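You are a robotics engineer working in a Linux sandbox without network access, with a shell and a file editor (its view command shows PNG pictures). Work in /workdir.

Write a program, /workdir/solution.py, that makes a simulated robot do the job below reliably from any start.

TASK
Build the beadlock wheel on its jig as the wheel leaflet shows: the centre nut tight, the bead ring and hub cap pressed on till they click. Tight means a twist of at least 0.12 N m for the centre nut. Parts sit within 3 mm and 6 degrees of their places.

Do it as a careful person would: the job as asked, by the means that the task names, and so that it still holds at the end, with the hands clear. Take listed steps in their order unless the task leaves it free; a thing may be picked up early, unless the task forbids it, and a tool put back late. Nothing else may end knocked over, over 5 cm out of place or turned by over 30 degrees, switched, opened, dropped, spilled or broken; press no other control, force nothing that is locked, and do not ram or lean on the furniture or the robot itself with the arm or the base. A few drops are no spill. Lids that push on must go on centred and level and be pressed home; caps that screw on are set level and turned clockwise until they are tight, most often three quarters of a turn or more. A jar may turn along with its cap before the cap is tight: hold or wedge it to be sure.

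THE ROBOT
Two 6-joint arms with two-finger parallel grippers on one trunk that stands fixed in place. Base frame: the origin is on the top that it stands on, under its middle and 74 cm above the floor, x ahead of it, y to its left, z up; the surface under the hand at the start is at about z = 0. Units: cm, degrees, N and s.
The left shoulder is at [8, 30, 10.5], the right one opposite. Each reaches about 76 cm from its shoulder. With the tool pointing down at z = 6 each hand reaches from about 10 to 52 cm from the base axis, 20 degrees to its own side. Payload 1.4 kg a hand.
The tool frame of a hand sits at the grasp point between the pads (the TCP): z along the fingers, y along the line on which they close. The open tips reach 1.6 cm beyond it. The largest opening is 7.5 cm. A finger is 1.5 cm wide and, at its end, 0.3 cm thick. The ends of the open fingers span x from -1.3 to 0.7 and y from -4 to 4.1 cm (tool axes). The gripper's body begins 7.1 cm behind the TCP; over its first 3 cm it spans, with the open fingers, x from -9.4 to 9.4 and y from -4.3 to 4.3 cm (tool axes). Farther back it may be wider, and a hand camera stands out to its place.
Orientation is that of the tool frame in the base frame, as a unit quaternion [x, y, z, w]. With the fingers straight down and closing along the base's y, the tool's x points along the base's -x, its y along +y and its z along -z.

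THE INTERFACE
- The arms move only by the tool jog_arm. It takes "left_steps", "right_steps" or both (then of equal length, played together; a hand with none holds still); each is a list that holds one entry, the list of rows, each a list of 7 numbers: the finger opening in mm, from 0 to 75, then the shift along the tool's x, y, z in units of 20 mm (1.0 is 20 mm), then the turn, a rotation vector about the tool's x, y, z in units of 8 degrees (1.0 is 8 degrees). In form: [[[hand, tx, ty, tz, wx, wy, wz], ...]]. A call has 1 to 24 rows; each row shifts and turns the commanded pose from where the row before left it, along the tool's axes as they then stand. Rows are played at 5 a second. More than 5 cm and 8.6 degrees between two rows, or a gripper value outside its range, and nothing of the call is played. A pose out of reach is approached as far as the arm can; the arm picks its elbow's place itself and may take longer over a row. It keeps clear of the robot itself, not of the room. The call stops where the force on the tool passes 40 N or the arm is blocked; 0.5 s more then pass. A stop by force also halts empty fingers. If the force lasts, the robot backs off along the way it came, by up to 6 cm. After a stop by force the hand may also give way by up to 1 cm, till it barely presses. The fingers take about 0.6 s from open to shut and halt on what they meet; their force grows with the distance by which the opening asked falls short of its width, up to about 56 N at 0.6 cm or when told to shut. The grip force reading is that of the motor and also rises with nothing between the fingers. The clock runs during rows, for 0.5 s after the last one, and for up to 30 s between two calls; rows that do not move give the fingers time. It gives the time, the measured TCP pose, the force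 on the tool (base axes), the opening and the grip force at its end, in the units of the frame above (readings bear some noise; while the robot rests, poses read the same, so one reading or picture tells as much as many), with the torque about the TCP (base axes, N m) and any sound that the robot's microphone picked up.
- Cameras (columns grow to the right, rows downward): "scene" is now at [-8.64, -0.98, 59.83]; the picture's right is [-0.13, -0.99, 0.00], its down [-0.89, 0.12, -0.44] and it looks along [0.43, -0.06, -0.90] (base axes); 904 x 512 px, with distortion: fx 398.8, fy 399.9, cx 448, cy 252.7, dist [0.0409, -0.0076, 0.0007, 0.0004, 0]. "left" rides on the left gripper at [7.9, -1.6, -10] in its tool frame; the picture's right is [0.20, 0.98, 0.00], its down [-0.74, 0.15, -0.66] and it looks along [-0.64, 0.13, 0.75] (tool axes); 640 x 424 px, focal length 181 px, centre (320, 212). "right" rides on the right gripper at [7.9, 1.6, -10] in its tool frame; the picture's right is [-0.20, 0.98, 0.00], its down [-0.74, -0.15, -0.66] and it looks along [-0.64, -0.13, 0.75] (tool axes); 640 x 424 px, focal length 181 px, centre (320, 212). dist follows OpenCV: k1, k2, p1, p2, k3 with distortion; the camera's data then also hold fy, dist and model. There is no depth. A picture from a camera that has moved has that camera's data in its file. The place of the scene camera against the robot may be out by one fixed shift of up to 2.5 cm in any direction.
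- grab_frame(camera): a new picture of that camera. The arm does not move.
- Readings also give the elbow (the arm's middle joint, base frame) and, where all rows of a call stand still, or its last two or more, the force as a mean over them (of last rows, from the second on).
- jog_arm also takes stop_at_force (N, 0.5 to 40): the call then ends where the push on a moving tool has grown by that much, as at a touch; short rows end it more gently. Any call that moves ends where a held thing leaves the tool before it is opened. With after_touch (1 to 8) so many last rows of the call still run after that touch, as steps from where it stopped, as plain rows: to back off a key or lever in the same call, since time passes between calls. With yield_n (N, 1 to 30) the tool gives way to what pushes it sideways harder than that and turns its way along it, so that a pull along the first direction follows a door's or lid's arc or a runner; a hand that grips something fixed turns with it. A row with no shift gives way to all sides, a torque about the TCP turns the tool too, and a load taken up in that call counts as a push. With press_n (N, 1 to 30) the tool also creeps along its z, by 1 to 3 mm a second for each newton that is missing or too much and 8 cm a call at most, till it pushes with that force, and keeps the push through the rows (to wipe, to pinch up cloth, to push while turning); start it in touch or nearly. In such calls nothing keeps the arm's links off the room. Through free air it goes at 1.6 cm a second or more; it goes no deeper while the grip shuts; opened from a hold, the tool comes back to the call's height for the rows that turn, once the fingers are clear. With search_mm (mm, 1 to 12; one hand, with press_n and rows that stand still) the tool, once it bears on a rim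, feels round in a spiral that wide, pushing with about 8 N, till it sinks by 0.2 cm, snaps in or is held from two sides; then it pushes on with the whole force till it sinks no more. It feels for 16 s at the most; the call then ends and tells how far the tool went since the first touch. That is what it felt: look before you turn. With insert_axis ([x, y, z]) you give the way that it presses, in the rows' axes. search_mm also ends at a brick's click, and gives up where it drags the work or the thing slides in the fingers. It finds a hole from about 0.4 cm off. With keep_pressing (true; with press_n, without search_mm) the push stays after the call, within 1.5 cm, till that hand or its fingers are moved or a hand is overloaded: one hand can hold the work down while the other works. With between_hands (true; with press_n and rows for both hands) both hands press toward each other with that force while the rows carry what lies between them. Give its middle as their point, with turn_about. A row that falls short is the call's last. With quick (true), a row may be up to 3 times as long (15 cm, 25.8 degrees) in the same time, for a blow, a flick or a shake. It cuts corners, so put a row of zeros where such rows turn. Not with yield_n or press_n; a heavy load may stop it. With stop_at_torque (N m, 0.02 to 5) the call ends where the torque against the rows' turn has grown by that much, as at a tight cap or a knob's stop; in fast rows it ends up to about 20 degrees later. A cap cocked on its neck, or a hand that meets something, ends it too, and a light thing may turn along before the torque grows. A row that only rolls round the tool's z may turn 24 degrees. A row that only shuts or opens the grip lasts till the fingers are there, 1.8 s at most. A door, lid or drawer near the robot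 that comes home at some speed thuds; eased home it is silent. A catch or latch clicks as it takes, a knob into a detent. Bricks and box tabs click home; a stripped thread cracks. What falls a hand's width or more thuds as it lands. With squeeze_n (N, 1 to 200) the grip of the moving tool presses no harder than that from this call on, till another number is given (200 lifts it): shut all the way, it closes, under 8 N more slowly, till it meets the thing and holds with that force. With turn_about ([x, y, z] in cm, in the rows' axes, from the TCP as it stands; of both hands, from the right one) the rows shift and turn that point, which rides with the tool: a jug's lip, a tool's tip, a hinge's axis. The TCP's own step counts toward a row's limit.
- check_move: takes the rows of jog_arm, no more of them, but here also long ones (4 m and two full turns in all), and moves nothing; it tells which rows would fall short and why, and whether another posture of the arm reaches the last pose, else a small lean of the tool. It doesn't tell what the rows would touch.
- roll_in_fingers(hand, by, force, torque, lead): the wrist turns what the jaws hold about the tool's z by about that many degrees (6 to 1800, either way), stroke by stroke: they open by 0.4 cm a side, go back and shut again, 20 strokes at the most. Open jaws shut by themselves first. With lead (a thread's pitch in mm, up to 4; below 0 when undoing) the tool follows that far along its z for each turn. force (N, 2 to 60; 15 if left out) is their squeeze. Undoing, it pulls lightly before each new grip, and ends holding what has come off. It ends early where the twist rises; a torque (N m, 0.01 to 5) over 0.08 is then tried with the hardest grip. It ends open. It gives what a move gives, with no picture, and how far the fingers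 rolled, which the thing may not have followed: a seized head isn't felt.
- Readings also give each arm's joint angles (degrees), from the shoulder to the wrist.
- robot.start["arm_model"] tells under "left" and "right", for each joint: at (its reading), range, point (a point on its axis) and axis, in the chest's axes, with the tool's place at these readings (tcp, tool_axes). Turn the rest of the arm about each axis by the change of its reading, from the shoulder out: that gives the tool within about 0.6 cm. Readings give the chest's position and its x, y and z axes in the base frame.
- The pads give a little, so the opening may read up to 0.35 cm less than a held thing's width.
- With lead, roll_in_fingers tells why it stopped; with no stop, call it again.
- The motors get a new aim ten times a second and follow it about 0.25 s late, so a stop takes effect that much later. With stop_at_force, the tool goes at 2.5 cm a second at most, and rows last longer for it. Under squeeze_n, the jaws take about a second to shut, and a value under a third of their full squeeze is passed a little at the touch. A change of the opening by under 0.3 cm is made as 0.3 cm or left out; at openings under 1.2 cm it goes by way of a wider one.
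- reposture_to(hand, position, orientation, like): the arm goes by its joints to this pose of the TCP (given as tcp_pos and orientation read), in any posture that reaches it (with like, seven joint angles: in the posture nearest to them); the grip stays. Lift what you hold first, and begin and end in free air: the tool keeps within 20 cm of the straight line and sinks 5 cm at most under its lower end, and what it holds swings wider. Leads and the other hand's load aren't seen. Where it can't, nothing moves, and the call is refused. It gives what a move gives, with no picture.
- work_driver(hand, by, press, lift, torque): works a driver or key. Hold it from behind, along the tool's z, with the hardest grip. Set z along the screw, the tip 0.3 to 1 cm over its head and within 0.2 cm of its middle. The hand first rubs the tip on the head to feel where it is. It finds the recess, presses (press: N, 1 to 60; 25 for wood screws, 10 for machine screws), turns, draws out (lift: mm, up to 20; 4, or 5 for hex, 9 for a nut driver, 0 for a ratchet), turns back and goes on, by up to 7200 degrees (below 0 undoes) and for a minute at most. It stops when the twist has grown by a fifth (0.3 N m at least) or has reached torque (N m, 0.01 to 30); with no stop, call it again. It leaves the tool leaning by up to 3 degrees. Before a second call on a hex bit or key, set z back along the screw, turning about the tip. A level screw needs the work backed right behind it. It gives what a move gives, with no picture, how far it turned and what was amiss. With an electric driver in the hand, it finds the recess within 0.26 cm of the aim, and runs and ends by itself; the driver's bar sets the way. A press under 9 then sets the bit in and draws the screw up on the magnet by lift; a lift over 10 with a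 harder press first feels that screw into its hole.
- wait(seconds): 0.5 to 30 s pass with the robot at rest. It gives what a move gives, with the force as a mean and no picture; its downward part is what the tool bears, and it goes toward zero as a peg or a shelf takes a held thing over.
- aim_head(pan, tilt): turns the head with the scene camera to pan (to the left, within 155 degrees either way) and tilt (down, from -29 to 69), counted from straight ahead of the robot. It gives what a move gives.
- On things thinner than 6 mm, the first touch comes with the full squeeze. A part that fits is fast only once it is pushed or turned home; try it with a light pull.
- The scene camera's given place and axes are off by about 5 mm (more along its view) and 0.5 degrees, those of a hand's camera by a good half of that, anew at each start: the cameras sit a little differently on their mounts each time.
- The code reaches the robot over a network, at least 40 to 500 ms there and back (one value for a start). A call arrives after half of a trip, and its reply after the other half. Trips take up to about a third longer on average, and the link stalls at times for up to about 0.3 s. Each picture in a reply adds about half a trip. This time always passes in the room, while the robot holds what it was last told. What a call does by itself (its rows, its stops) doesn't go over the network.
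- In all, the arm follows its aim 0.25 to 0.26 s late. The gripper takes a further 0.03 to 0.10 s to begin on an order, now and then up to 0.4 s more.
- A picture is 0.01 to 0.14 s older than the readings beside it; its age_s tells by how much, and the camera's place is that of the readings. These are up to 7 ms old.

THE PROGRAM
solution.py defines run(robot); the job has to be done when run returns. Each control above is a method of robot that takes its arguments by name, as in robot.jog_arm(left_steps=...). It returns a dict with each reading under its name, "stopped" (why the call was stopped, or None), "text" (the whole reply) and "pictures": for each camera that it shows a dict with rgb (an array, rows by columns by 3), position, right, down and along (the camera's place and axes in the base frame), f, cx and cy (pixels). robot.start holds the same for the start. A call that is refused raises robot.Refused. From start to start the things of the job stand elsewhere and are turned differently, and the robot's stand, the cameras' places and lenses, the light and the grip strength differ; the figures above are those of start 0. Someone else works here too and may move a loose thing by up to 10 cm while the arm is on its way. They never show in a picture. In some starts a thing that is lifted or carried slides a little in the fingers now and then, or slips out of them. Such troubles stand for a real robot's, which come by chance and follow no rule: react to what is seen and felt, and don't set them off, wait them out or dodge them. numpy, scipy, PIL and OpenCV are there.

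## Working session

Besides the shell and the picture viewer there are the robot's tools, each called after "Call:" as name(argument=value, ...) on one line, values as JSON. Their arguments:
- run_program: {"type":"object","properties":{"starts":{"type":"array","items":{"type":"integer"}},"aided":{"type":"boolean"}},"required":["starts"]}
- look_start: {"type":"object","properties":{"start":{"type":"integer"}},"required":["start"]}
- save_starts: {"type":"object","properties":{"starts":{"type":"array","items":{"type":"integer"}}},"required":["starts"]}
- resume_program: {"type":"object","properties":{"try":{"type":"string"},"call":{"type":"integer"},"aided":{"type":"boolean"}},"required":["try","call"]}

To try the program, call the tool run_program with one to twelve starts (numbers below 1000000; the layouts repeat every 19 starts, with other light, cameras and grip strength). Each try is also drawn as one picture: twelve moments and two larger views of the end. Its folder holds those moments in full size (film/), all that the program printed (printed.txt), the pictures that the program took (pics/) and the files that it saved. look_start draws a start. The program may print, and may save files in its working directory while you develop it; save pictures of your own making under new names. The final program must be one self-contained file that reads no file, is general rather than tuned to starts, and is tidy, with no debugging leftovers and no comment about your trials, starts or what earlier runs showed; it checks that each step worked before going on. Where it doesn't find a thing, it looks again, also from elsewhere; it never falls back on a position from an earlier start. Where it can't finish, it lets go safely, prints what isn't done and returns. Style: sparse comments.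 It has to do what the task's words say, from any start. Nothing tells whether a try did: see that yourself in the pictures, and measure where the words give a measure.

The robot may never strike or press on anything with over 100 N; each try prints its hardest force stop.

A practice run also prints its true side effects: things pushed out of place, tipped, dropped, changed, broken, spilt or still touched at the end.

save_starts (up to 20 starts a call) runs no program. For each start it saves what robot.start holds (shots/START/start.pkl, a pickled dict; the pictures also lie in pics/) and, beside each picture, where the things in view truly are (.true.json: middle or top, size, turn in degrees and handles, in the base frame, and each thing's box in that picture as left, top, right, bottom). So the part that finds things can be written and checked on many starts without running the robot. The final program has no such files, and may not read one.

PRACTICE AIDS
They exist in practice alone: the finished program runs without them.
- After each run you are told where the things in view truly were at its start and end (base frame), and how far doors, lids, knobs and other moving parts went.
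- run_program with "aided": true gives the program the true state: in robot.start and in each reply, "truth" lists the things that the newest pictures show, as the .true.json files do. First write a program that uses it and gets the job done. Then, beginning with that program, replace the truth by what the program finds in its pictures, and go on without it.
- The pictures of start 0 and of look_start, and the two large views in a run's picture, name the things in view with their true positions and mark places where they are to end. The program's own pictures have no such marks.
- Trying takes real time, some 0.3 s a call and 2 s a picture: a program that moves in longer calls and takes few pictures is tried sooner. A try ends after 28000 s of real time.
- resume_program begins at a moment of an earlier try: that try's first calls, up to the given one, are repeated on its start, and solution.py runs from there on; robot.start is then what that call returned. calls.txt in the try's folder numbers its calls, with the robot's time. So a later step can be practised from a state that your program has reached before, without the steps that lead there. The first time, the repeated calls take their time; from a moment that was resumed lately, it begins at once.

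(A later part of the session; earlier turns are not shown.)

```bash
cd /workdir && cat src/c_arm.py src/d_parts.py
```

```text
# ---------------------------------------------------------------- arms

FINGERTIP = 1.6
# Sections of a finger in the tool frame: z, least x, greatest x, thickness.
FINGER = np.array([(1.48, -0.55, 0.56, 0.24), (-1.37, -2.72, 0.71, 0.66), (-6.5, -4.85, 0.62, 2.9)])
HAND_BODY = np.vstack([lattice(np.linspace(-9.4, 2.9, 8), np.linspace(-4.3, 4.3, 6), (-7.1, -10)),
                       lattice((6, 8.5, 11), (-4, -1.3, 1.3, 4), (-8.3, -12.5)),
                       compass(12) * 5 + (-4.4, 0, -16), compass(12) * 8 + (-4.4, 0, -22)])


def tool_turn(yaw, pitch=0):
    """The fingers point down, tipped forward by the pitch; the camera looks along the yaw."""
    return rotation(yaw * UP) @ rotation(-pitch * LEFT) @ np.diag([-1.0, 1, -1])


def finger_pieces(gap):
    return [[(x, side * (gap / 2 + y), z) for z, *xs, thickness in sections for x in xs for y in (0, thickness)]
            for sections in (FINGER[:2], FINGER[1:]) for side in (-1, 1)]


def hand_solid(gap):
    half = max(gap / 2 + 3, 5)
    return Hulls(*finger_pieces(gap), lattice((-9.4, 2.9), (-half, half), (-25, -6.5)))


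@functools.lru_cache
def hand_skin(gap):
    points = [HAND_BODY]
    for z in (FINGERTIP, 1.2, 0.8, 0.3, -0.4, -1.3, -2.3, -3.5, -5, -6.5):
        back, front, thickness = (np.interp(-z, -FINGER[:, 0], column) for column in FINGER.T[1:])
        points += [lattice(np.linspace(back, front, 5), (gap / 2, gap / 2 + thickness), [z]) * (1, side, 1)
                   for side in (-1, 1)]
    return np.vstack(points)


class Kinematics:
    JOINTS = [0, 1, 3, 4, 5, 6]

    def __init__(self, model, chest):
        self.zero = np.array(model["at"])[self.JOINTS]
        self.limits = np.array(model["range"])[self.JOINTS]
        self.points = apply(chest, model["point"])[self.JOINTS]
        self.axes = unit(model["axis"])[self.JOINTS] @ chest[:3, :3].T
        self.tool = chest @ frame(model["tcp"], Rotation.from_matrix(np.transpose(model["tool_axes"])).as_matrix())
        along = np.linalg.lstsq(self.axes[4:].T, self.points[5] - self.points[4], rcond=None)[0]
        self.wrist = self.points[5] - along[1] * self.axes[5]
        self.base = self.points[0] * (1, 1, 0)

    def chain(self, joints):
        """The tool's pose, and a point on each joint's axis and that axis."""
        carry, points, axes = np.eye(4), [], []
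        for point, axis, angle in zip(self.points, self.axes, joints - self.zero):
            points.append(apply(carry, point))
            axes.append(carry[:3, :3] @ axis)
            turn = rotation(axis * angle)
            carry = carry @ frame(point - turn @ point, turn)
        return carry @ self.tool, np.array(points), np.array(axes)

    def pose(self, joints):
        return self.chain(joints)[0]

    def solve(self, pose):
        """Joint angles for the pose, elbow up; the elbow comes out straight where the pose is too far."""
        points, axes, hinge = self.points, self.axes, self.axes[1]
        carry = pose @ inverse(self.tool)
        wrist = apply(carry, self.wrist) - points[0]
        swing = turn_between(np.cross(hinge, UP), wrist, axes[0])
        back = rotation(-swing * axes[0])
        wrist, turn = back @ wrist + points[0], back @ carry[:3, :3]
        last = turn @ axes[5]
        fifth = unit(np.cross(hinge, last)) * np.sign(np.linalg.det([hinge, axes[5], axes[4]]))
        pitch = turn_between(axes[4], fifth, hinge)
        pitched = rotation(pitch * hinge)
        lean = turn_between(pitched @ axes[5], last, fifth)
        roll = turn_between(rotation(lean * fifth) @ pitched @ self.tool[:3, 0], turn @ self.tool[:3, 0], last)
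        span = wrist - pitched @ (self.wrist - points[3]) - points[1]
        upper, fore = points[2] - points[1], points[3] - points[2]
        cosine = (span @ span - upper @ upper - fore @ fore) / (2 * norm(upper) * norm(fore))
        elbow = np.degrees(np.arccos(np.clip(cosine, -1, 1))) - turn_between(upper, fore, hinge)
        shoulder = turn_between(upper + rotation(elbow * hinge) @ fore, span, hinge)
        return wrap(self.zero + (swing, shoulder, elbow, pitch - shoulder - elbow, lean, roll))

    def blend(self, readings, pose):
        """The joint angles that best suit both their own coarse readings and the tool's."""
        joints = np.array(readings)[self.JOINTS]
        tool, points, axes = self.chain(joints)
        trust = np.repeat([1.9, 0.6], 3)
        slopes = np.hstack([np.radians(np.cross(axes, tool[:3, 3] - points)), axes]) * trust
        misses = np.concatenate(difference(pose, tool)) * trust
        return joints + np.linalg.solve(slopes @ slopes.T + np.eye(6), slopes @ misses)

    def margin(self, joints):
        return min((joints - self.limits[:, 0]).min(), (self.limits[:, 1] - joints).min())

    def gravity(self, joints):
        """Roughly the torque of the links' weight on each joint, in N m."""
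        tool, points, axes = self.chain(joints)
        centres = np.array([points[0], points[1:3].mean(0), points[2:4].mean(0), *points[4:], apply(tool, (-3, 0, -8))])
        weights = np.triu(np.tile([0, 1.4, 1.0, 0.45, 0.4, 0.8], (6, 1))) * 0.0981
        levers = weights @ centres - weights.sum(1)[:, None] * points
        return (np.cross(levers, -UP) * axes).sum(1)


class Arm:
    """Moves one arm in true poses: its errors and its joints' friction are allowed for."""

    # Joint offsets, sag per N m, and the camera's shift and turn on its mount.
    USUAL_ERRORS = np.array([0, 0, 0, 0, 0, 0, 0, 0.03, 0.17, 0.2, 0.35, 0, 0, 0, 0, 0, 0, 0])
    ERROR_SPREAD = np.array([1, 1, 1, 2.5, 2.5, 2.5, 0.01, 0.02, 0.07, 0.1, 0.15, 0.01, 0.04, 0.04, 0.05, 0.2, 0.2, 0.2])
    BACKLASH = np.array([0.12, 0, 0, 0, 0.03, 0.04])
    DEAD_BAND = np.array([0.14, 0.25, 0.25, 0.25, 0.18, 0.2])
    STIFFNESS = np.radians([80, 80, 80, 10, 10, 10])

    def __init__(self, robot, side):
        self.robot, self.side, start = robot, side, robot.start
        chest = frame(start["chest position"], Rotation.from_matrix(np.transpose(start["chest axes"])).as_matrix())
        self.kinematics = Kinematics(start["arm_model"][side], chest)
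        self.base = self.kinematics.base
        self.errors, self.stance = self.USUAL_ERRORS, frame()
        self.slack, self.sounds = np.zeros(6), []
        self.joints = self.aim = self.kinematics.zero
        self.read(start)
        self.aim = self.joints
        self.mount = inverse(self.kinematics.pose(self.joints)) @ View.reported_pose(start["pictures"][side])
        self.opening = 7.5
        self.load = self.grip = None

    def read(self, reply):
        turn = Rotation.from_quat(reply[self.side + "_orientation"]).as_matrix()
        joints = self.kinematics.blend(reply[self.side + "_joint angles"], frame(reply[self.side + "_tcp_pos"], turn))
        self.slack = np.clip(self.slack - (joints - self.joints), -self.BACKLASH, self.BACKLASH)
        self.joints = joints
        self.gap = reply[self.side + "_finger_gap"]
        self.force = np.array(reply[self.side + "_wrist_force"])
        self.torque = np.array(reply[self.side + "_ft_torque"])
        self.sounds += re.findall("[a-z]+", str(reply.get("heard") or ""))
        self.reply = reply  #dbg

    def bent(self, joints, errors):
        return joints + errors[:6] + errors[6:12] * self.kinematics.gravity(joints)

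    def pose_at(self, joints):
        return self.stance @ self.kinematics.pose(self.bent(joints, self.errors))

    def camera_on_tool(self, errors):
        return frame(errors[12:15], errors[15:]) @ self.mount

    @property
    def pose(self):
        return self.pose_at(self.joints + self.slack)

    def solve(self, pose):
        """What the joints read when the tool truly is at the pose."""
        true = self.kinematics.solve(inverse(self.stance) @ pose)
        guess = true - self.errors[:6]
        return guess + true - self.bent(guess, self.errors)

    def margin(self, pose):
        return self.kinematics.margin(self.solve(pose))

    def snapshot(self):
        return self.robot.grab_frame(camera=self.side)["pictures"][self.side], self.joints + self.slack, self.gap

    def view(self, picture, joints, gap):
        tool = self.pose_at(joints)
        return View(picture, tool @ self.camera_on_tool(self.errors), [(hand_solid(gap), tool)])

    def look(self):
        return keep(self, self.view(*self.snapshot()))  #dbg
        return self.view(*self.snapshot())

    def row(self, start, end):
        shift, turn = difference(inverse(start) @ end, np.eye(4))
        return [float(self.opening * 10), *(shift / 2).tolist(), *(turn / 8).tolist()]

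    def rows(self, aims):
        poses = [self.kinematics.pose(self.aim)]
        for aim in aims:
            poses += line(poses[-1], self.kinematics.pose(aim), 4.5)
        return list(map(self.row, poses, poses[1:]))

    def may_go(self, start, goal):
        """Whether the robot, which keeps clear of itself, would let the tool go from the start to the goal."""
        poses = [self.kinematics.pose(joints) for joints in (self.aim, self.solve(start), self.solve(goal))]
        answer = self.robot.check_move(**{self.side + "_steps": [list(map(self.row, poses, poses[1:]))]})
        note('  check', answer["text"][:200])  #dbg
        return not re.search(r"no clear posture|short: row 2", answer["text"])

    def play(self, aims, **options):
        """Commands these joint angles one after the other."""
        if min(map(self.kinematics.margin, aims)) < min(0.3, self.kinematics.margin(self.aim) - 0.1):
            raise Failure(f"a move is out of the {self.side} arm's reach")
        rows = self.rows(aims)
        for first in range(0, len(rows), 24):
            try:
                reply = self.robot.jog_arm(**{self.side + "_steps": [rows[first:first + 24]]}, **options)
            except self.robot.Refused as refusal:
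                raise Failure(f"a move was refused: {refusal}") from refusal
            self.read(reply)
            trouble = reply["stopped"] or next((key for key in reply if "out of reach" in key), None)
            if trouble:
                self.aim = self.joints
                note('STOP', trouble, self.pose[:3, 3], self.force, self.torque, self.gap)  #dbg
                raise Stopped(trouble)
        self.aim = aims[-1]
        trace(self, len(rows), options)  #dbg

    def follow(self, poses, free=True, **options):
        """Leads each joint by its dead band. A move through free air also shows how far the command has drifted."""
        aims, aim, last = [], self.aim, self.joints + self.slack
        for pose in poses:
            joints = self.solve(pose)
            sense = np.sign(joints - last) * (np.abs(joints - last) > 0.08)
            aim = np.where(sense, joints + sense * (self.DEAD_BAND + self.BACKLASH), aim)
            last = np.where(sense, joints, last)
            aims.append(aim)
        moved = aim != self.aim
        self.play(aims + [aim], **options)
        drift = self.joints + self.slack - last
        if free and np.abs(drift).max() > 1.2 and norm(self.force) < 4:
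            note('RESYNC', drift, self.force)  #dbg
            self.aim = self.aim + drift
            self.move(poses[-1], free=False)
        elif free:
            self.aim = self.aim + 0.5 * moved * np.clip(drift, -0.8, 0.8)

    def move(self, goal, stride=1.0, **options):
        self.follow(eased(self.pose, line(self.pose, goal, stride)), **options)

    def settle(self, goal, tolerance=0.06, sway=0.3):
        """The joints stick over short ways, so each try takes a run-up."""
        for _ in range(4):
            miss = difference(self.pose, goal)[0]
            note('  settle', miss * 10, difference(self.pose, goal)[1])  #dbg
            if norm(miss * (1, 1, 0.3)) < tolerance and norm(difference(self.pose, goal)[1]) < 0.7:
                break
            across = unit(np.cross(goal[:3, 3] - self.base, UP))
            aside = sway * np.sign(miss @ across) * (abs(miss @ across) > 0.6 * tolerance)
            start = nudged(goal, 0.7 * UP + aside * across)
            self.follow(line(self.pose, start, 1.5) + [start] + eased(start, line(start, goal, 0.4)))

    def set_fingers(self, opening, **options):
        """First takes the lead off the joints, which would creep meanwhile."""
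        self.play([self.joints])
        self.opening = min(opening, 7.5)
        self.play([self.aim] * 2, **options)

    def press(self, pose, force):
        """Pushes straight down with the fingertips, which rest on something at about this pose."""
        joints = self.solve(pose)
        tool, points, axes = self.kinematics.chain(joints)
        torques = np.cross(axes, apply(tool, FINGERTIP * UP) - points) @ -UP * force / 100
        aim = joints + torques / self.STIFFNESS
        self.play([*np.linspace(self.aim, aim, 4)[1:], aim])


# ---------------------------------------------------------------- the wheel's parts

SCREWS = lattice((-3.4, 3.4), (-4.4, 4.4), [0.88])
POCKETS = compass(4, 45) * 1.49
JIG = Shape((0, 0, 0, 2.5, 0.8, 2.2), *[(x, y, 0, 0.37, 0.8, z) for x, y, z in SCREWS])
JIG_PLATE = Shape((0, 0, 0, 5.2, 0, 0.8), *[(x, y, 0, 0.9, 0, z) for x, y, z in SCREWS])


@dataclass(eq=False)
class Kind:
    name: str
    colour: str
    shape: Shape
    rim: tuple = ()         # radius and height of its clearest circle
    seat: float = 0         # height of its foot on the jig
    sink: float = 0         # how much lower it goes when it is fastened
    entry: float = 0        # how far above its seat it meets the first close fit
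    width: float = 0        # between the fingers
    tips: float = 0         # height of the fingertips over its foot
    offset: tuple = (0, 0)  # of the fingers from its axis, along the tool's x and y
    period: float = 0       # the turn after which it looks the same, unless it is round
    count: int = 1

    @property
    def small(self):
        return self.shape.radius < 1.5

    def righted(self, pose):
        """The same pose, counted right way up if both ends of the part are alike."""
        if pose[2, 2] < 0 and self in (WEIGHT, INNER, TYRE):
            return pose @ frame(self.shape.height * UP, 180 * AHEAD)
        return pose


REAR = Kind("rear rim half", "grey",
            Shape((0, 0, 0, 3, 0, 0.25), (0, 0, 2.23, 2.37, 0.25, 1.7), (0, 0, 0, 0.38, 1.7, 6.6),
                  (0, 0, 0, 2.3, 0.2, 0.7), *[(x, y, 0.65, 0.8, 0.7, 1.7) for x, y, _ in POCKETS]),
            rim=(2.3, 1.7), seat=2.2, entry=0.45, width=4.74, tips=0.5, period=90)
WEIGHT = Kind("brass weight", "brass", Shape((0, 0, 0, 0.6, 0.05, 2.15)),
              rim=(0.58, 2.2), seat=2.9, entry=1.0, width=1.2, tips=1.2, count=4)
INNER = Kind("inner ring", "blue", Shape((0, 0, 2.45, 2.65, 0, 2.6)),
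             rim=(2.55, 2.6), seat=2.5, entry=1.45, width=5.3, tips=1.0)
TYRE = Kind("tyre", "black", Shape((0, 0, 3, 6, 0, 4), (0, 0, 2.75, 3.1, 0.3, 3.7)),
            rim=(5.7, 4), seat=2.5, entry=2.6, width=3.4, tips=2.8, offset=(0.35, 4.3))
FRONT = Kind("front rim half", "black",
             Shape((0, 0, 2.2, 2.95, 1.4, 1.6), (0, 0, 2.2, 2.38, 0, 1.45), (0, 0, 0.47, 1, 0, 2)),
             rim=(2.95, 1.5), seat=5.1, entry=3.7, width=2.0, tips=1.1, period=60)
BEAD = Kind("bead ring", "red", Shape((0, 0, 2.03, 2.85, 0.3, 0.8), (0, 0, 2.03, 2.17, 0, 0.35)),
            rim=(2.8, 0.85), seat=6.74, sink=0.12, entry=0.3, width=5.7, tips=0.3)
NUT = Kind("centre nut", "brass", Shape((0, 0, 0.4, 1, 0.2, 1), (0, 0, 0.4, 0.85, 0, 0.3)),
           rim=(0.98, 1), seat=7.8, sink=0.7, entry=1.0, width=2.0, tips=0.25)
CAP = Kind("hub cap", "red", Shape((0, 0, 0, 0.75, 0, 1.1)),
           rim=(0.73, 1.1), seat=8.25, entry=0.55, width=1.5, tips=0.25)
KINDS = REAR, WEIGHT, INNER, TYRE, FRONT, BEAD, NUT, CAP
THUMB_NUT = Kind("gearbox's thumb nut", "red", Shape((0, 0, 0.25, 0.9, 0, 1.2)))


@dataclass(eq=False)
class Thing:
    shape: Shape
    pose: np.ndarray

    @property
    def place(self):
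        return self.pose[:3, 3]

    @property
    def middle(self):
        return apply(self.pose, self.shape.height / 2 * UP)

    @property
    def skin(self):
        return apply(self.pose, self.shape.skin)

    def distance(self, points):
        return self.shape.distance(apply(inverse(self.pose), points))

    def hides(self, eye, points, shrink=0.02):
        back = inverse(self.pose)
        return self.shape.hides(apply(back, eye), apply(back, points), shrink)


class Part(Thing):
    def __init__(self, kind, pose):
        super().__init__(kind.shape, pose)
        self.kind, self.lost, self.tried = kind, False, []

    def lose(self, why):
        self.lost = True
        return Failure(f"the {self.kind.name} {why}")


def turned_about_middle(kind, pose, turn):
    middle = frame(kind.shape.height / 2 * UP)
    return nudged(pose @ middle, turn=turn) @ inverse(middle)


def laid_flat(kind, pose):
    """The nearest pose in which the part rests on the table."""
    pose = turned_about_middle(kind, pose, wrap(tilt_of(pose), 90) * unit(np.cross(pose[:3, 2], UP)))
    return kind.righted(nudged(pose, -min(Part(kind, pose).skin[:, 2].min(), pose[2, 3]) * UP))


# ---------------------------------------------------------------- finding the parts

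def colour_overlap(view, kind, pose):
    """From 0 to 1: how well the patch of the part's colour matches its silhouette."""
    middle = apply(pose, kind.shape.height / 2 * UP)
    reach = 1.2 * np.hypot(kind.shape.radius, kind.shape.height / 2)
    across = np.linalg.svd([middle - view.eye])[2][::-1]
    points = middle + grid(reach, reach / 12) @ across
    mask = view.sample(view.project(points), view.colours[kind.colour])
    telling = view.shows(points) & (mask >= 0)
    inside, coloured = Part(kind, pose).hides(view.eye, 2 * points[telling] - view.eye), mask[telling] > 0.5
    either = inside if kind.colour in ("grey", "black") else inside | coloured
    return (inside & coloured).sum() / max(either.sum(), 60)


def likeness(view, kind, pose, by_colour=1.0):
    return view.support(kind.shape, pose) * (1 - by_colour + by_colour * colour_overlap(view, kind, pose))


def match(view, kind, pose, reach, turns=(0,)):
    """The pose near the given one, at its level, where the part best fits the picture."""
    step = max(view.pixel_size(pose[:3, 3]), reach / 14)
    found = [view.search(kind.shape, pose @ frame(turn=turn * UP), grid(reach, step)) for turn in turns]
    pose = max(found, key=lambda pair: pair[1])[0]
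    return view.search(kind.shape, pose, grid(step, step / 3))[0]


def refit(view, kind, expected, offsets, spread):
    """The part's pose and its likeness, if it is as expected or has moved by one of the offsets."""
    moved, _ = view.search(kind.shape, expected, offsets, 0.06)
    poses = [fit([view], kind.shape, start, spread)[0] for start in (expected, moved)]
    if not kind.small:
        poses.append(fit([view], kind.shape, moved, 3 * np.array(spread), widest=9)[0])
    scores = [likeness(view, kind, pose, 1 if rank else 0.65) - 0.025 * rank for rank, pose in enumerate(poses)]
    return poses[np.argmax(scores)], max(scores)


def any_turn(kind):
    return np.arange(0, 90, 10) if kind is REAR else (0,)


def circle_places(view, kind, middle, level):
    """Places where the picture has a circle of the part's size and colour."""
    step = 0.16
    radius, z = kind.rim
    xs, ys = np.arange(-4, middle[0] + 28, step), middle[1] + np.arange(-46, 40, step)
    points = np.stack(np.meshgrid(xs, ys, level + z, indexing="ij"), axis=-1)[:, :, 0]
    pixels = view.project(points)
    inside = ((pixels > 2) & (pixels < view.size - 3)).all(-1)
    shade = view.sample(pixels, np.sqrt(view.image.min(2) + 10))
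    slope = cv2.Sobel(shade, -1, 0, 1) + 1j * cv2.Sobel(shade, -1, 1, 0)
    edges = inside * slope ** 2 / (np.abs(slope) ** 2 + 4)
    ticks = np.arange(-int(radius / step) - 2, int(radius / step) + 3) * step
    spokes = ticks[:, None] + 1j * ticks
    ring = np.exp(-((np.abs(spokes) - radius) / step) ** 2).astype(np.float32)
    kernel = ring * np.exp(2j * np.angle(spokes)) / ring.sum()
    response = cv2.filter2D(edges.real, -1, kernel.real) + cv2.filter2D(edges.imag, -1, kernel.imag)
    band = ((np.abs(spokes) < radius) & (np.abs(spokes) > radius - 0.5)).astype(np.float32)
    response = (response + 0.1) * cv2.filter2D(inside * view.sample(pixels, view.colours[kind.colour]), -1, band / band.sum())
    peaks = (response == cv2.dilate(response, np.ones((11, 11)))) & (response > 0.06)
    return points[peaks][np.argsort(-response[peaks])[:4]] - z * UP


def blob_places(view, kind, middle, level):
    """Places where the picture has a patch of about the part's size and colour."""
    _, _, stats, centres = cv2.connectedComponentsWithStats((view.colours[kind.colour] > 0).astype(np.uint8))
    places = view.on_level(centres[1:], level + kind.shape.height / 2) * (1, 1, 0) + level * UP
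    return [place for place, area in zip(places, stats[1:, cv2.CC_STAT_AREA])
            if area > 12 and 0.6 < area * view.pixel_size(place) ** 2 < 9 and norm(place - middle) < 60]


def likely_places(view, kind, middle, level=0):
    return (blob_places if kind.small else circle_places)(view, kind, middle, level)


def is_thumb_nut(view, pose):
    """The gearbox's thumb nuts look much like the hub cap."""
    nut = match(view, THUMB_NUT, frame(Part(CAP, pose).middle * (1, 1, 0)), 0.3)
    return likeness(view, THUMB_NUT, nut) > likeness(view, CAP, pose)


def sightings(view, kind, middle):
    """Upright poses in which the picture may show the part, each with its likeness."""
    found = []
    for place in likely_places(view, kind, middle):
        pose = match(view, kind, frame(place), 0.5, any_turn(kind))
        score = likeness(view, kind, pose)
        if score > 0.12 and not (kind is CAP and is_thumb_nut(view, pose)):
            found.append((pose, score))
    return found


def tally(views, kind, middle):
    """The poses on which several pictures agree, each with its support."""
    groups = []
    for view in views:
        for pose, score in sightings(view, kind, middle):
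            weight = score ** 2 / view.pixel_size(pose[:3, 3])
            group = next((group for group in groups if norm(group[0][0][:3, 3] - pose[:3, 3]) < 1), None)
            if group is None:
                groups.append([(pose, score, weight, view)])
            elif group[-1][3] is not view:
                group.append((pose, score, weight, view))
    agreed = []
    for group in groups:
        poses, scores, weights, _ = zip(*group)
        if len(group) > 1:
            place = np.average([pose[:3, 3] for pose in poses], axis=0, weights=weights)
            support = np.mean(sorted(scores)[-3:]) * len(group) / (len(group) + 1)
            agreed.append((frame(place, poses[np.argmax(weights)][:3, :3]), support))
    return agreed


def spaced(poses, gap):
    kept = []
    for pose in poses:
        if all(norm(pose[:3, 3] - other[:3, 3]) > gap for other in kept):
            kept.append(pose)
    return kept


def locate(views, kind, guesses):
    """The poses near these guesses, at any tilt, in which the pictures show the part, each with its likeness."""
    def promise(pose):
        return sum(colour_overlap(view, kind, pose) * (0.1 + view.search(kind.shape, pose, grid(0.6, 0.12))[1])
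                   for view in views)

    def mean_likeness(pose):
        return np.mean(sorted(likeness(view, kind, pose) for view in views)[-3:])

    if kind.small:
        tips = [*compass(12)[:12 if kind is CAP else 6] * 90] + [180 * AHEAD] * (kind is CAP)
    else:
        tips = compass(6) * 25
    found = []
    for start in spaced(sorted(spaced(guesses, 0.4), key=promise, reverse=True), 1.4)[:4]:
        for tip in (0 * UP, *tips):
            pose = turned_about_middle(kind, start, tip)
            pose, _ = fit(views, kind.shape, pose, [0.6, 0.6, 0.6, 12, 12, 12], widest=5 if kind.small else 12)
            pose = max((pose @ frame(turn=turn * UP) for turn in any_turn(kind)), key=mean_likeness)
            flat, _ = fit(views, kind.shape, laid_flat(kind, pose), [0.2, 0.2, 0, 0, 0, 8], widest=2)
            found += [(kind.righted(pose), 0.85 * mean_likeness(pose)), (flat, mean_likeness(flat))]
    return found


def spoke_turn(view, pose):
    """The front half's pose, turned so that its x axis runs between two spokes."""
    spokes = compass(72)
    points = apply(pose, (spokes * np.linspace(1.2, 2.1, 7)[:, None, None] + 0.9 * UP).reshape(-1, 3))
    seen = view.behind([Thing(FRONT.shape, pose)]).shows(points)
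    shade = np.log(view.sample(view.project(points)).mean(1) + 10)
    wave = np.tile(np.exp(6j * np.radians(heading(spokes.T))), 7)
    phase = np.angle(((shade - np.average(shade, weights=seen + 1e-9)) * seen) @ wave, deg=True)
    return pose @ frame(turn=phase / 6 * UP)


def pinpoint(view, kind, pose, reach):
    """The part's exact pose on the table from a close picture, and its likeness."""
    pose = match(view, kind, pose, reach, any_turn(kind))
    pose, _ = fit([view], kind.shape, pose, [0.15, 0.15, 0, 0, 0, 5 * (kind is REAR)])
    return spoke_turn(view, pose) if kind is FRONT else pose, likeness(view, kind, pose, 0.65)
```

```bash
cd /workdir && cat src/e_room.py src/f_calibration.py
```

```text
# ---------------------------------------------------------------- moving about

HEAD_POST = Shape((0, 0, 0, 5, 0, 4.8), (0, 0, 0, 4.2, 0, 9), (-1, 0, 0, 3.5, 0, 60))
SHOULDER = Shape((0, 0, 0, 5.5, 0, 14))
CLUTTER = 8.0   # how high things may stand where nobody has looked
BERTH = 5.5     # a hand that comes closer to the robot itself may be held back


class Room:
    """Knows what stands where, and takes the arms round it. One arm works while the other rests."""

    def __init__(self, arms):
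        self.arms, self.things, self.surveyed = arms, [], None
        trunk = np.vstack([HEAD_POST.tubes] + [SHOULDER.shifted(arm.base).tubes for arm in arms])
        self.body = {arm: Shape(*trunk, *self.limbs(other, other.solve(self.rest(other)), 4.5).tubes)
                     for arm, other in zip(arms, arms[::-1])}

    @property
    def clicks(self):
        """How many parts have been heard to snap home, and not to pop off again."""
        return max(sum(arm.sounds.count("snap") - arm.sounds.count("pop") for arm in self.arms), 0)

    def ground(self, points):
        """How high unknown things may stand. Beyond the far end of the surveyed patch leans the leaflet."""
        if self.surveyed is None:
            return np.full(len(points), CLUTTER)
        low, high = self.surveyed
        aside = np.maximum(low[1] - points[:, 1], points[:, 1] - high[1])
        return np.maximum(np.clip(2 * aside, 0, CLUTTER), 1.4 * (points[:, 0] - high[0]))

    @staticmethod
    def rest(arm):
        return frame(arm.base + (18, 0, 20), tool_turn(0, 15))

    @staticmethod
    def limbs(arm, joints, radius):
        """The room that the arm takes up."""
        tool, points, _ = arm.kinematics.chain(joints)
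        spine = [*points[1:4], *apply(tool, [(-4.4, 0, -12), (5, 0, -10), (0, 0, -4)])]
        beads = np.vstack([np.linspace(a, b, 5) for a, b in zip(spine, spine[1:])])
        return Shape(*[(x, y, 0, radius, z - radius, z + radius) for x, y, z in beads])

    @staticmethod
    def skin(arm):
        """Points all over the hand and its load, in the tool's frame."""
        points = hand_skin(round(max(arm.gap, arm.opening), 1))
        return points if arm.load is None else np.vstack([points, apply(arm.grip, arm.load.shape.skin)])

    def elbow_room(self, points, skip):
        """How far the points keep from the things on the table."""
        ground = self.ground(points)
        gaps = [np.where(ground > 0, points[:, 2] - ground, np.inf).min()]
        for thing in self.things:
            if thing not in skip and norm(points - thing.place).min() < thing.shape.radius + thing.shape.height + 8:
                gaps.append(thing.distance(points))
        return min(gaps)

    def clearance(self, arm, pose):
        """How far the hand and its load would keep from the table and the things on it."""
        points = apply(pose, self.skin(arm))
        return min(points[:, 2].min(), self.elbow_room(points, [arm.load]))

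    def leeway(self, arm, pose):
        """How far the hand, its load and the forearm would keep from the rest of the robot."""
        forearm = np.linspace(arm.base + 25 * UP, apply(pose, (-4.4, 0, -20)), 16)
        return min(self.body[arm].distance(apply(pose, self.skin(arm))), HEAD_POST.distance(forearm) - 4)

    def sidestep(self, arm, pose):
        """The pose moved out to give the rest of the robot a wide berth."""
        for _ in range(3):
            if (lack := BERTH - self.leeway(arm, pose)) < 0.2:
                break
            pose = max((nudged(pose, lack * way) for way in compass(16)),
                       key=lambda moved: self.leeway(arm, moved) - max(3 - arm.margin(moved), 0))
        return pose

    def allows(self, arm, pose):
        if (aside := self.sidestep(arm, pose)) is pose:
            return True
        self.make_way(arm)
        return arm.may_go(aside, nudged(pose, 0.3 * unit(difference(pose, aside)[0])))

    @staticmethod
    def raised(arm, pose, z):
        """The pose at another height, tipped outward as far as the arm needs, with its load over the same spot."""
        across = unit(np.cross(pose[:3, 3] - arm.base, UP))
        needed = np.clip(arm.margin(pose) - 0.01, 1.2, 2.5)
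        lever = pose[:3, :3] @ (FINGERTIP * UP if arm.load is None else arm.grip[:3, 3])
        for pitch in range(0, 70, 2):
            swing = (rotation(pitch * across) @ lever - lever) * (1, 1, 0)
            tipped = nudged(pose, (z - pose[2, 3]) * UP - swing, pitch * across)
            if arm.margin(tipped) > needed:
                return tipped
        raise Failure(f"the {arm.side} arm has no way there")

    def clear_height(self, arm, pose, margin=1.5):
        z = pose[2, 3]
        while (lack := margin - self.clearance(arm, self.raised(arm, pose, z))) > 0:
            z += max(lack, 0.4)
            if z > 45:
                raise Failure(f"the {arm.side} arm's way is blocked")
        return z

    def column(self, arm, pose, top):
        """Poses straight above the given one, from the bottom up."""
        heights = [z for z in pose[2, 3] + np.cumsum(np.minimum(0.5 + 0.3 * np.arange(40), 2)) if z < top - 0.2]
        return [self.raised(arm, pose, z) for z in heights]

    def rise(self, arm):
        top = self.clear_height(arm, arm.pose)
        arm.follow(eased(arm.pose, self.column(arm, arm.pose, top) + [self.raised(arm, arm.pose, top)]))

    def slide(self, arm, goal):
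        """Straight down to a pose under the tool."""
        arm.follow(eased(arm.pose, self.column(arm, goal, arm.pose[2, 3])[::-1] + [goal]))

    def travel(self, arm, goal):
        """Straight up, across just high enough to clear everything, and straight down."""
        def sweep(a, b):
            ends = arm.solve(a), arm.solve(b)
            count = np.ceil(max(norm(difference(b, a)[0]) / 2, np.abs(ends[1] - ends[0]).max() / 6))
            return [arm.pose_at(joints) for joints in np.linspace(*ends, int(count) + 1)[1:]]

        start = arm.pose
        out, back = self.sidestep(arm, start), self.sidestep(arm, goal)
        poses = [start, *sweep(start, out), *(self.sidestep(arm, pose) for pose in sweep(out, back)), *sweep(back, goal)]
        heights = [self.clear_height(arm, pose) for pose in poses]
        heights = np.array([max(heights[max(k - 1, 0):k + 2]) for k in range(len(poses))])
        heights = np.minimum(np.maximum.accumulate(heights), np.maximum.accumulate(heights[::-1])[::-1])
        way = self.column(arm, start, heights[0]) + [self.raised(arm, pose, z) for pose, z in zip(poses, heights)]
        arm.follow(eased(start, eased(start, way) + self.column(arm, goal, heights[-1])[::-1] + [goal]))

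    def parked(self, arm):
        return norm(difference(arm.pose, self.rest(arm))[0]) < 4

    def park(self, arm):
        if not self.parked(arm):
            self.travel(arm, self.rest(arm))

    def make_way(self, arm):
        for other in self.arms:
            if other is not arm:
                self.park(other)


# ---------------------------------------------------------------- finding the jig, and calibrating on it

def find_disc(view):
    """Where the jig's green disc stands, or None."""
    red, green, blue = np.moveaxis(view.image, 2, 0)
    mask = (green > 1.15 * red) & (green > 1.3 * blue) & (green > 25)
    _, _, stats, centres = cv2.connectedComponentsWithStats(mask.astype(np.uint8))
    for area, centre in sorted(zip(stats[1:, cv2.CC_STAT_AREA], centres[1:].tolist()), reverse=True)[:3]:
        place = view.on_level(centre, 1.7)
        if area > 60 and 7 < area * view.pixel_size(place) ** 2 < 45:
            return place * (1, 1, 0)
    return None


def find_screws(view, jig, reach=1.0):
    """The pixels of the jig's screws that show, by their numbers."""
    half = int(reach / 0.05)
    ticks = np.arange(-half - 11, half + 12) * 0.05
    patch = lattice(ticks, ticks, [0]).reshape(len(ticks), len(ticks), 3)
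    template = cv2.GaussianBlur((norm(patch) > 0.37).astype(np.float32)[half:-half, half:-half], (0, 0), 1)
    found = {}
    for number, screw in enumerate(apply(jig, SCREWS)):
        match = cv2.matchTemplate(view.sample(view.project(screw + patch)).mean(2), template, cv2.TM_CCOEFF_NORMED)
        i, j = np.unravel_index(match.argmax(), match.shape)
        if match[i, j] > 0.8 and 0 < min(i, j) and max(i, j) < 2 * half:
            peak = [(a - c) / (2 * (a - 2 * b + c)) for a, b, c in (match[i - 1:i + 2, j], match[i, j - 1:j + 2])]
            spot = screw + 0.05 * np.array([i - half + peak[0], j - half + peak[1], 0])
            if view.shows(spot + compass(8) * 0.45).all():
                found[number] = view.project(spot)
    return found


def find_jig(view):
    place = find_disc(view)
    if place is None:
        return None
    poses = [view.search(JIG, frame(place, yaw * UP), grid(0.8, 0.1)) for yaw in range(-90, 90, 3)]
    pose, score = max(poses, key=lambda found: found[1])
    return pose if score > 0.2 else None


def calibrate_mount(arm, pictures):
    """Sets the camera's place on the hand by the outline of the open fingers."""
    backdrop = np.sort([picture["rgb"] for picture in pictures], axis=0)[len(pictures) // 2:].mean(0)
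    view = View(dict(pictures[0], rgb=backdrop), arm.mount, [(Hulls(lattice((-9, 3), (-9, 9), (-9, -4))), frame())])
    pieces = finger_pieces(arm.gap)
    tries = [view.search(Hulls(*pieces[:2]), frame(depth * unit(view.eye)), grid(1.2, 0.06))
             for depth in np.arange(-0.75, 0.8, 0.3)]
    pose, _ = max(tries, key=lambda found: found[1])
    pose, score = fit([view], Hulls(*pieces), pose, [0.3, 0.3, 0.3, 0.1, 0.1, 0.1], frame())
    note('mount', arm.side, *difference(pose, frame()), score)  #dbg
    tile(view, [(Hulls(*pieces), pose)], 'mount')  #dbg
    if score > 0.3:
        arm.mount = inverse(pose) @ arm.mount


def viewpoints(room, arm, target, count):
    """Poses that show the target from postures that differ as much as they can."""
    poses = []
    for turn, pitch, distance, slant in itertools.product((-80, -40, 0, 40, 80), (0, 20, 40), (19, 26), (10, 25, 38)):
        turned = tool_turn(heading(target - arm.base) + turn, pitch)
        sight = turned @ rotation(slant * LEFT) @ arm.mount[:3, 2]
        pose = frame(target - distance * sight - turned @ arm.mount[:3, 3], turned)
        clear = min(room.clearance(arm, pose), apply(pose, hand_skin(7.5))[:, 2].min() - CLUTTER) > 1.5
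        if clear and arm.margin(pose) > 5 and room.leeway(arm, pose) > BERTH:
            poses.append(pose)
    if len(poses) < count:
        return []
    postures = np.array([arm.solve(pose) for pose in poses]) * (2, 1, 1, 1, 1.5, 0.5)
    chosen = [int(np.argmax([pose[2, 3] for pose in poses]))]
    while len(chosen) < count:
        chosen.append(int(norm(postures[:, None] - postures[chosen]).min(1).argmax()))
    return [poses[k] for k in chosen[:1] + sorted(chosen[1:], key=lambda k: postures[k, 5])]


class Calibration:
    """Fits the arms' errors and the jig's pose to the pixels of its screws."""

    def __init__(self, arms, jig):
        self.arms, self.jig, self.guess = arms, jig, jig.pose
        self.prior = np.concatenate([np.zeros(6)] + [Arm.USUAL_ERRORS] * len(arms))
        self.spread = np.concatenate([[1.5, 1.5, 0.2, 1, 1, 3]] + [Arm.ERROR_SPREAD] * len(arms))
        self.values = self.prior.copy()
        self.sightings = []

    def jig_pose(self, values):
        return nudged(self.guess, values[:3], values[3:6])

    def add(self, arm, snapshot):
        view = arm.view(*snapshot)
        place = find_disc(view)
        screws = {} if place is None else find_screws(view, frame(place, self.jig.pose[:3, :3]))
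        if len(screws) >= 2:
            self.sightings.append((arm, snapshot[1], view, screws))
            self.fit()
        return len(screws) >= 2

    def linearise(self, arm, joints, view, screws):
        def pixels(values):
            view.pose = arm.kinematics.pose(arm.bent(joints, values[6:])) @ arm.camera_on_tool(values[6:])
            return view.project(apply(self.jig_pose(values), SCREWS[list(screws)])).ravel()

        size = len(arm.errors)
        columns = np.r_[:6, 6 + size * self.arms.index(arm) + np.arange(size)]
        values = self.values[columns]
        expected = pixels(values)
        slopes = np.array([pixels(values + step) - expected for step in np.eye(len(values)) * 1e-3]).T / 1e-3
        noise = 0.12 ** 2 * np.eye(len(expected)) + 0.06 ** 2 * slopes[:, 6:12] @ slopes[:, 6:12].T
        whiten = np.linalg.inv(np.linalg.cholesky(noise))
        return columns, whiten @ slopes, whiten @ (np.ravel(list(screws.values())) - expected)

    def fit(self):
        for tolerance in (1e3, 10, 3):
            stiffness, pull = np.diag(self.spread ** -2.0), (self.prior - self.values) / self.spread ** 2
            rms = []  #dbg
            for sighting in self.sightings:
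                columns, slopes, misses = self.linearise(*sighting)
                weight = 1 / (1 + (misses ** 2).mean() / tolerance ** 2)
                rms.append(np.sqrt((misses ** 2).mean()))  #dbg
                stiffness[np.ix_(columns, columns)] += weight * slopes.T @ slopes
                pull[columns] += weight * slopes.T @ misses
            self.values += np.linalg.solve(stiffness, pull)
        self.rms, self.stiffness = np.array(rms), stiffness  #dbg
        seen = self.jig_pose(self.values)
        self.jig.pose = frame(seen[:3, 3] * (1, 1, 0), heading(seen[:, 0]) * UP)
        for arm, errors in zip(self.arms, self.values[6:].reshape(len(self.arms), -1)):
            arm.errors, arm.stance = errors.copy(), self.jig.pose @ inverse(seen)
```

```bash
cd /workdir && cat src/g_bench.py
```

```text
# ---------------------------------------------------------------- keeping track of the bench

class Wheel(Thing):
    """What has been built so far. Its frame is the jig's, turned along with the rear half."""

    def __init__(self):
        super().__init__(JIG, frame())
        self.fitted = []
        self.landmarks = JIG

    @property
    def on_top(self):
        return [Part(kind, self.pose @ frame(place)) for kind, place in self.fitted[-3:]]

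    def count(self, kind):
        return sum(other is kind for other, _ in self.fitted)

    def seats(self, kind):
        """The poses, in the wheel's frame, in which the part would be in its place."""
        if kind is not WEIGHT:
            return [frame(kind.seat * UP, turn * UP) for turn in np.arange(0, 360, kind.period or 15)]
        taken = [place for other, place in self.fitted if other is WEIGHT]
        return [frame(place) for place in POCKETS + kind.seat * UP if all(norm(place - other) > 1 for other in taken)]

    def seat_at(self, kind, pose):
        """The free seat that a part in this pose fills, or None."""
        if tilt_of(pose) < (12 if kind.small else 5):
            for seat in self.seats(kind):
                if norm(Part(kind, self.pose @ seat).middle - Part(kind, pose).middle) < 0.33:
                    return seat
        return None

    def add(self, kind, seat):
        self.fitted.append((kind, seat[:3, 3]))
        self.reshape()

    def take_off(self):
        """No longer counts the last part as fitted, and returns it."""
        part = self.on_top[-1]
        self.fitted.pop()
        self.reshape()
        return part

    def fasten(self):
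        kind = self.take_off().kind
        self.add(kind, frame((kind.seat - kind.sink) * UP))

    def reshape(self):
        tubes = [(kind, tube) for kind, place in self.fitted for tube in kind.shape.shifted(place).tubes]
        covered = (FRONT.seat + 0.5) * self.count(FRONT)
        self.shape = Shape(*JIG.tubes, *(tube for _, tube in tubes))
        self.landmarks = Shape(*[tube for kind, tube in tubes if kind is not TYRE and tube[5] > covered] or JIG.tubes)

    def locate(self, view):
        """The wheel's pose as it appears in this picture."""
        if self.count(TYRE):
            view = view.behind([Thing(TYRE.shape.shifted(TYRE.seat * UP), self.pose)])
        pockets_show = self.count(REAR) and not self.count(INNER)
        pose, score = fit([view], self.landmarks, self.pose, [0.08, 0.08, 0.03, 0, 0, 3 * pockets_show])
        tile(view, [(self.landmarks, pose)] + view.blockers[1:2], f'wheel {score:.2f}')  #dbg
        note('  wheel', (pose[:3, 3] - self.place) * 10, heading(pose[:, 0]), score)  #dbg
        self.pose = frame(self.place, pose[:3, :3])
        self.score = score  #dbg
        return pose


class Bench:
    """Finds the jig and the loose parts, and keeps their poses up to date."""

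    def __init__(self, robot, room):
        self.robot, self.room = robot, room
        self.workers = []
        self.jig, self.wheel = Thing(JIG_PLATE, frame()), Wheel()
        self.scene_shift = frame()

    @property
    def loose(self):
        return [thing for thing in self.room.things if isinstance(thing, Part)]

    def scene(self):
        picture = self.robot.grab_frame(camera="scene")["pictures"]["scene"]
        view = View(picture, self.scene_shift @ View.reported_pose(picture))
        keep(None, view)  #dbg
        return view

    def set_up(self):
        self.room.make_way(None)
        for pan in (None, 0, -40, 40):
            if pan is not None:
                self.robot.aim_head(pan=pan, tilt=58)
            scene = self.scene()
            if (guess := find_jig(scene)) is not None:
                break
        else:
            raise Failure("the jig was not found")
        self.jig.pose = guess
        views = self.calibrate()
        self.scene_shift = frame(self.jig.place - guess[:3, 3])
        scene.pose = self.scene_shift @ scene.pose
        self.wheel.pose = self.jig.pose
        self.room.things += [self.jig, self.wheel]
        self.survey(views + [scene], KINDS)

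    def calibrate(self):
        calibration, shots, self.workers = Calibration(self.room.arms, self.jig), {}, []
        for arm in self.room.arms:
            shots[arm] = []
            for pose in viewpoints(self.room, arm, self.jig.place + UP, 10):
                self.room.travel(arm, pose)
                shots[arm].append(arm.snapshot())
                keep(arm, arm.view(*shots[arm][-1])); DBG['views'][-1]['joints'] = shots[arm][-1][1]  #dbg
            if shots[arm]:
                calibrate_mount(arm, [picture for picture, *_ in shots[arm]])
                if sum(calibration.add(arm, shot) for shot in shots[arm]) >= 5:
                    self.workers.append(arm)
                note('cal', arm.side, arm.errors[:6], calibration.values[:6], calibration.rms.max(), len(calibration.rms), self.jig.place)  #dbg
                self.room.park(arm)
        if not self.workers:
            raise Failure("neither hand's camera could make out the jig")
        for e, v in zip([e for e in DBG['views'] if 'joints' in e], [arm.view(*shot) for arm in shots for shot in shots[arm]]): e.update(pose=v.pose, tool=v.blockers[0][1])  #dbg
        return [arm.view(*shot) for arm in shots for shot in shots[arm]]

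    def missing(self, kind):
        return kind.count - self.wheel.count(kind) - sum(part.kind is kind for part in self.loose)

    def others(self, part):
        return [thing for thing in self.loose + [self.wheel] if thing is not part]

    def is_free(self, pose, kind, but=None):
        return all(norm(thing.place[:2] - pose[:2, 3]) > thing.shape.radius + kind.shape.radius - 0.5
                   for thing in self.loose if thing is not but) and norm(pose[:2, 3] - self.jig.place[:2]) > 4

    def survey(self, views, kinds):
        found = [(support, pose, kind) for kind in kinds for pose, support in tally(views, kind, self.jig.place)]
        for support, pose, kind in sorted(found, key=lambda entry: -entry[0]):
            if support > 0.15: note('found' if self.is_free(pose, kind) and self.missing(kind) else '  spurned', kind.name, pose[:2, 3], support)  #dbg
            if support > 0.15 and self.missing(kind) and self.is_free(pose, kind):
                self.room.things.append(Part(kind, pose))
        corners = [thing.place + sign * (thing.shape.radius + 3) for thing in self.loose for sign in (-1, 1)]
        corners += [self.jig.place - 14, self.jig.place + 14, *(self.room.surveyed or [])]
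        self.room.surveyed = np.min(corners, axis=0), np.max(corners, axis=0)

    def track(self, view, part):
        """Tells whether the picture shows the part, where it was or where someone has moved it to."""
        view, kind = view.behind(self.others(part)), part.kind
        pose, score = pinpoint(view, kind, part.pose, 0.8)
        first = score  #dbg
        for other, likely in sightings(view, kind, self.jig.place) if score < 0.25 else []:
            if likely > max(0.25, score + 0.1) and norm(other[:3, 3] - part.place) < 14 and self.is_free(other, kind, part):
                pose, score = pinpoint(view, kind, other, 0.3)
        if first < 0.2 or norm(difference(pose, part.pose)[0]) > 0.8 or norm(view.eye - part.place) < 21: note('  track', kind.name, *difference(pose, part.pose), first, score, round(norm(view.eye - part.place)))  #dbg
        if first < 0.2 or norm(view.eye - part.place) < 21: tile(view, [(part.shape, pose)], f'track {score:.2f}')  #dbg
        if score > 0.14:
            part.pose = pose
        return score > 0.14

    def review(self, view, but=None):
        for part in self.loose:
            in_sight = view.behind(self.others(part)).shows(apply(part.pose, part.shape.skin)).mean() > 0.8
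            if part is not but and in_sight and view.pixel_size(part.place) < 0.2:
                self.track(view, part)

    def sift(self, view, part):
        """The view with all that is known to be something else set aside."""
        alike = [other for other in self.loose + self.wheel.on_top if other.kind.colour == part.kind.colour]
        return view.behind(self.others(part)).discounting(other for other in alike if other is not part and part.kind.small)

    def look_around(self, spot):
        """Pictures of a spot from several sides. Where the arms lack room, they aim nearer to the jig."""
        for target in np.linspace(spot, self.jig.place + 10 * UP, 5):
            for arm in sorted(self.workers, key=lambda arm: abs(norm(spot - arm.base) - 32)):
                views = []
                for pose in viewpoints(self.room, arm, target, 4):
                    self.room.make_way(arm)
                    self.room.travel(arm, pose)
                    views.append(arm.look())
                if views:
                    return views
        raise Failure("no hand has room to look around")

    def could_rest(self, part):
        """Whether the part would rest on the table or on something, without cutting into it."""
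        if part.place[0] > self.jig.place[0] + 23 or any(norm(part.middle - other.middle) < 1.1 for other in self.loose):
            return False
        waist = apply(part.pose, part.shape.skin * (1, 1, 0) + part.shape.height / 2 * UP * part.kind.small)
        gap = min(thing.distance(np.vstack([part.skin, waist])) for thing in self.loose + [self.wheel, self.jig])
        lies_flat = norm(part.skin - Part(part.kind, laid_flat(part.kind, part.pose)).skin).max() < 0.9
        borne = (part.kind.small or self.is_free(part.pose, part.kind)) if lies_flat else gap < 0.9
        return borne and min(gap, part.skin[:, 2].min()) > -0.45

    def hints(self, part):
        """Spots worth a closer look: where the part was, what the head's camera suggests, and all round the jig."""
        yield part.place * (1, 1, 0)
        self.room.make_way(None)
        places = likely_places(self.sift(self.scene(), part), part.kind, self.jig.place)
        places = [place for place in places if self.is_free(frame(place), part.kind)]
        yield from sorted(places, key=lambda place: norm(place - part.place))[:2]
        yield from self.jig.place + compass(4, -90) * (14, 20, 0)

    def identify(self, views, part):
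        """The pose in which these pictures show the lost part, or None."""
        views, kind = [self.sift(view, part) for view in views], part.kind
        guesses = [frame(place) for view in views for level in np.arange(0, 9.5, 0.8)
                   for place in likely_places(view, kind, self.jig.place, level)]
        guesses += [self.wheel.pose @ seat for seat in self.wheel.seats(kind)[:kind.count]]
        found = locate(views, kind, [pose for pose in guesses if self.could_rest(Part(kind, pose))])
        for pose, score in sorted(found, key=lambda entry: -entry[1]):
            mistaken = kind is CAP and np.mean([is_thumb_nut(view, pose) for view in views]) > 0.4
            note('  located', kind.name, Part(kind, pose).middle, tilt_of(pose), score, mistaken, self.could_rest(Part(kind, pose)))  #dbg
            if score > 0.17 and not mistaken and self.could_rest(Part(kind, pose)):
                for view in views: tile(view, [(kind.shape, pose)], 'located')  #dbg
                return pose
            if score < 0.17: break  #dbg
        return None

    def search(self, part):
        haze = Thing(Shape((0, 0, 0, 12, 0, part.skin[:, 2].max())), frame(part.place * (1, 1, 0)))
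        for spot in self.hints(part):
            self.room.things.append(haze)
            try:
                views = self.look_around(spot)
            finally:
                self.room.things.remove(haze)
            for view in views[:2]:
                self.review(view)
            if (pose := self.identify(views, part)) is not None:
                return pose
        raise Missing(f"the {part.kind.name} was not found")

    def find(self, kind):
        """A loose part of this kind, searched for if it has been lost or not seen yet."""
        parts = sorted((part for part in self.loose if part.kind is kind), key=lambda part: not part.lost)
        part = parts[0] if parts else Part(kind, self.jig.pose)
        if part.lost or not parts:
            self.room.things = [thing for thing in self.room.things if thing is not part]
            try:
                part.lost = True
                part.pose, part.lost = self.search(part), False
            finally:
                self.room.things.insert(0, part)
        return part

    def book(self, part):
        """Counts the part as fitted if it is in its place, and tells whether it is."""
        seat = self.wheel.seat_at(part.kind, part.pose)
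        if seat is not None:
            self.room.things.remove(part)
            self.wheel.add(part.kind, seat)
        return seat is not None

    def free_spot(self, part, arm):
        """A place near the jig with room for the part and the hand."""
        spots = self.jig.place + grid(20, 2)
        spots = spots[(spots[:, 0] < self.jig.place[0] + 12) & (norm(spots - arm.base) > 17 + part.shape.radius)]
        gaps = [norm((spots - thing.place)[:, :2]) - thing.shape.radius - part.shape.radius
                for thing in self.room.things + [Thing(HEAD_POST, frame())] if thing is not part]
        return spots[np.argmin(((norm(spots - arm.base) - 28) / 4) ** 2 + np.maximum(9 - np.min(gaps, axis=0), 0) ** 2)]
```

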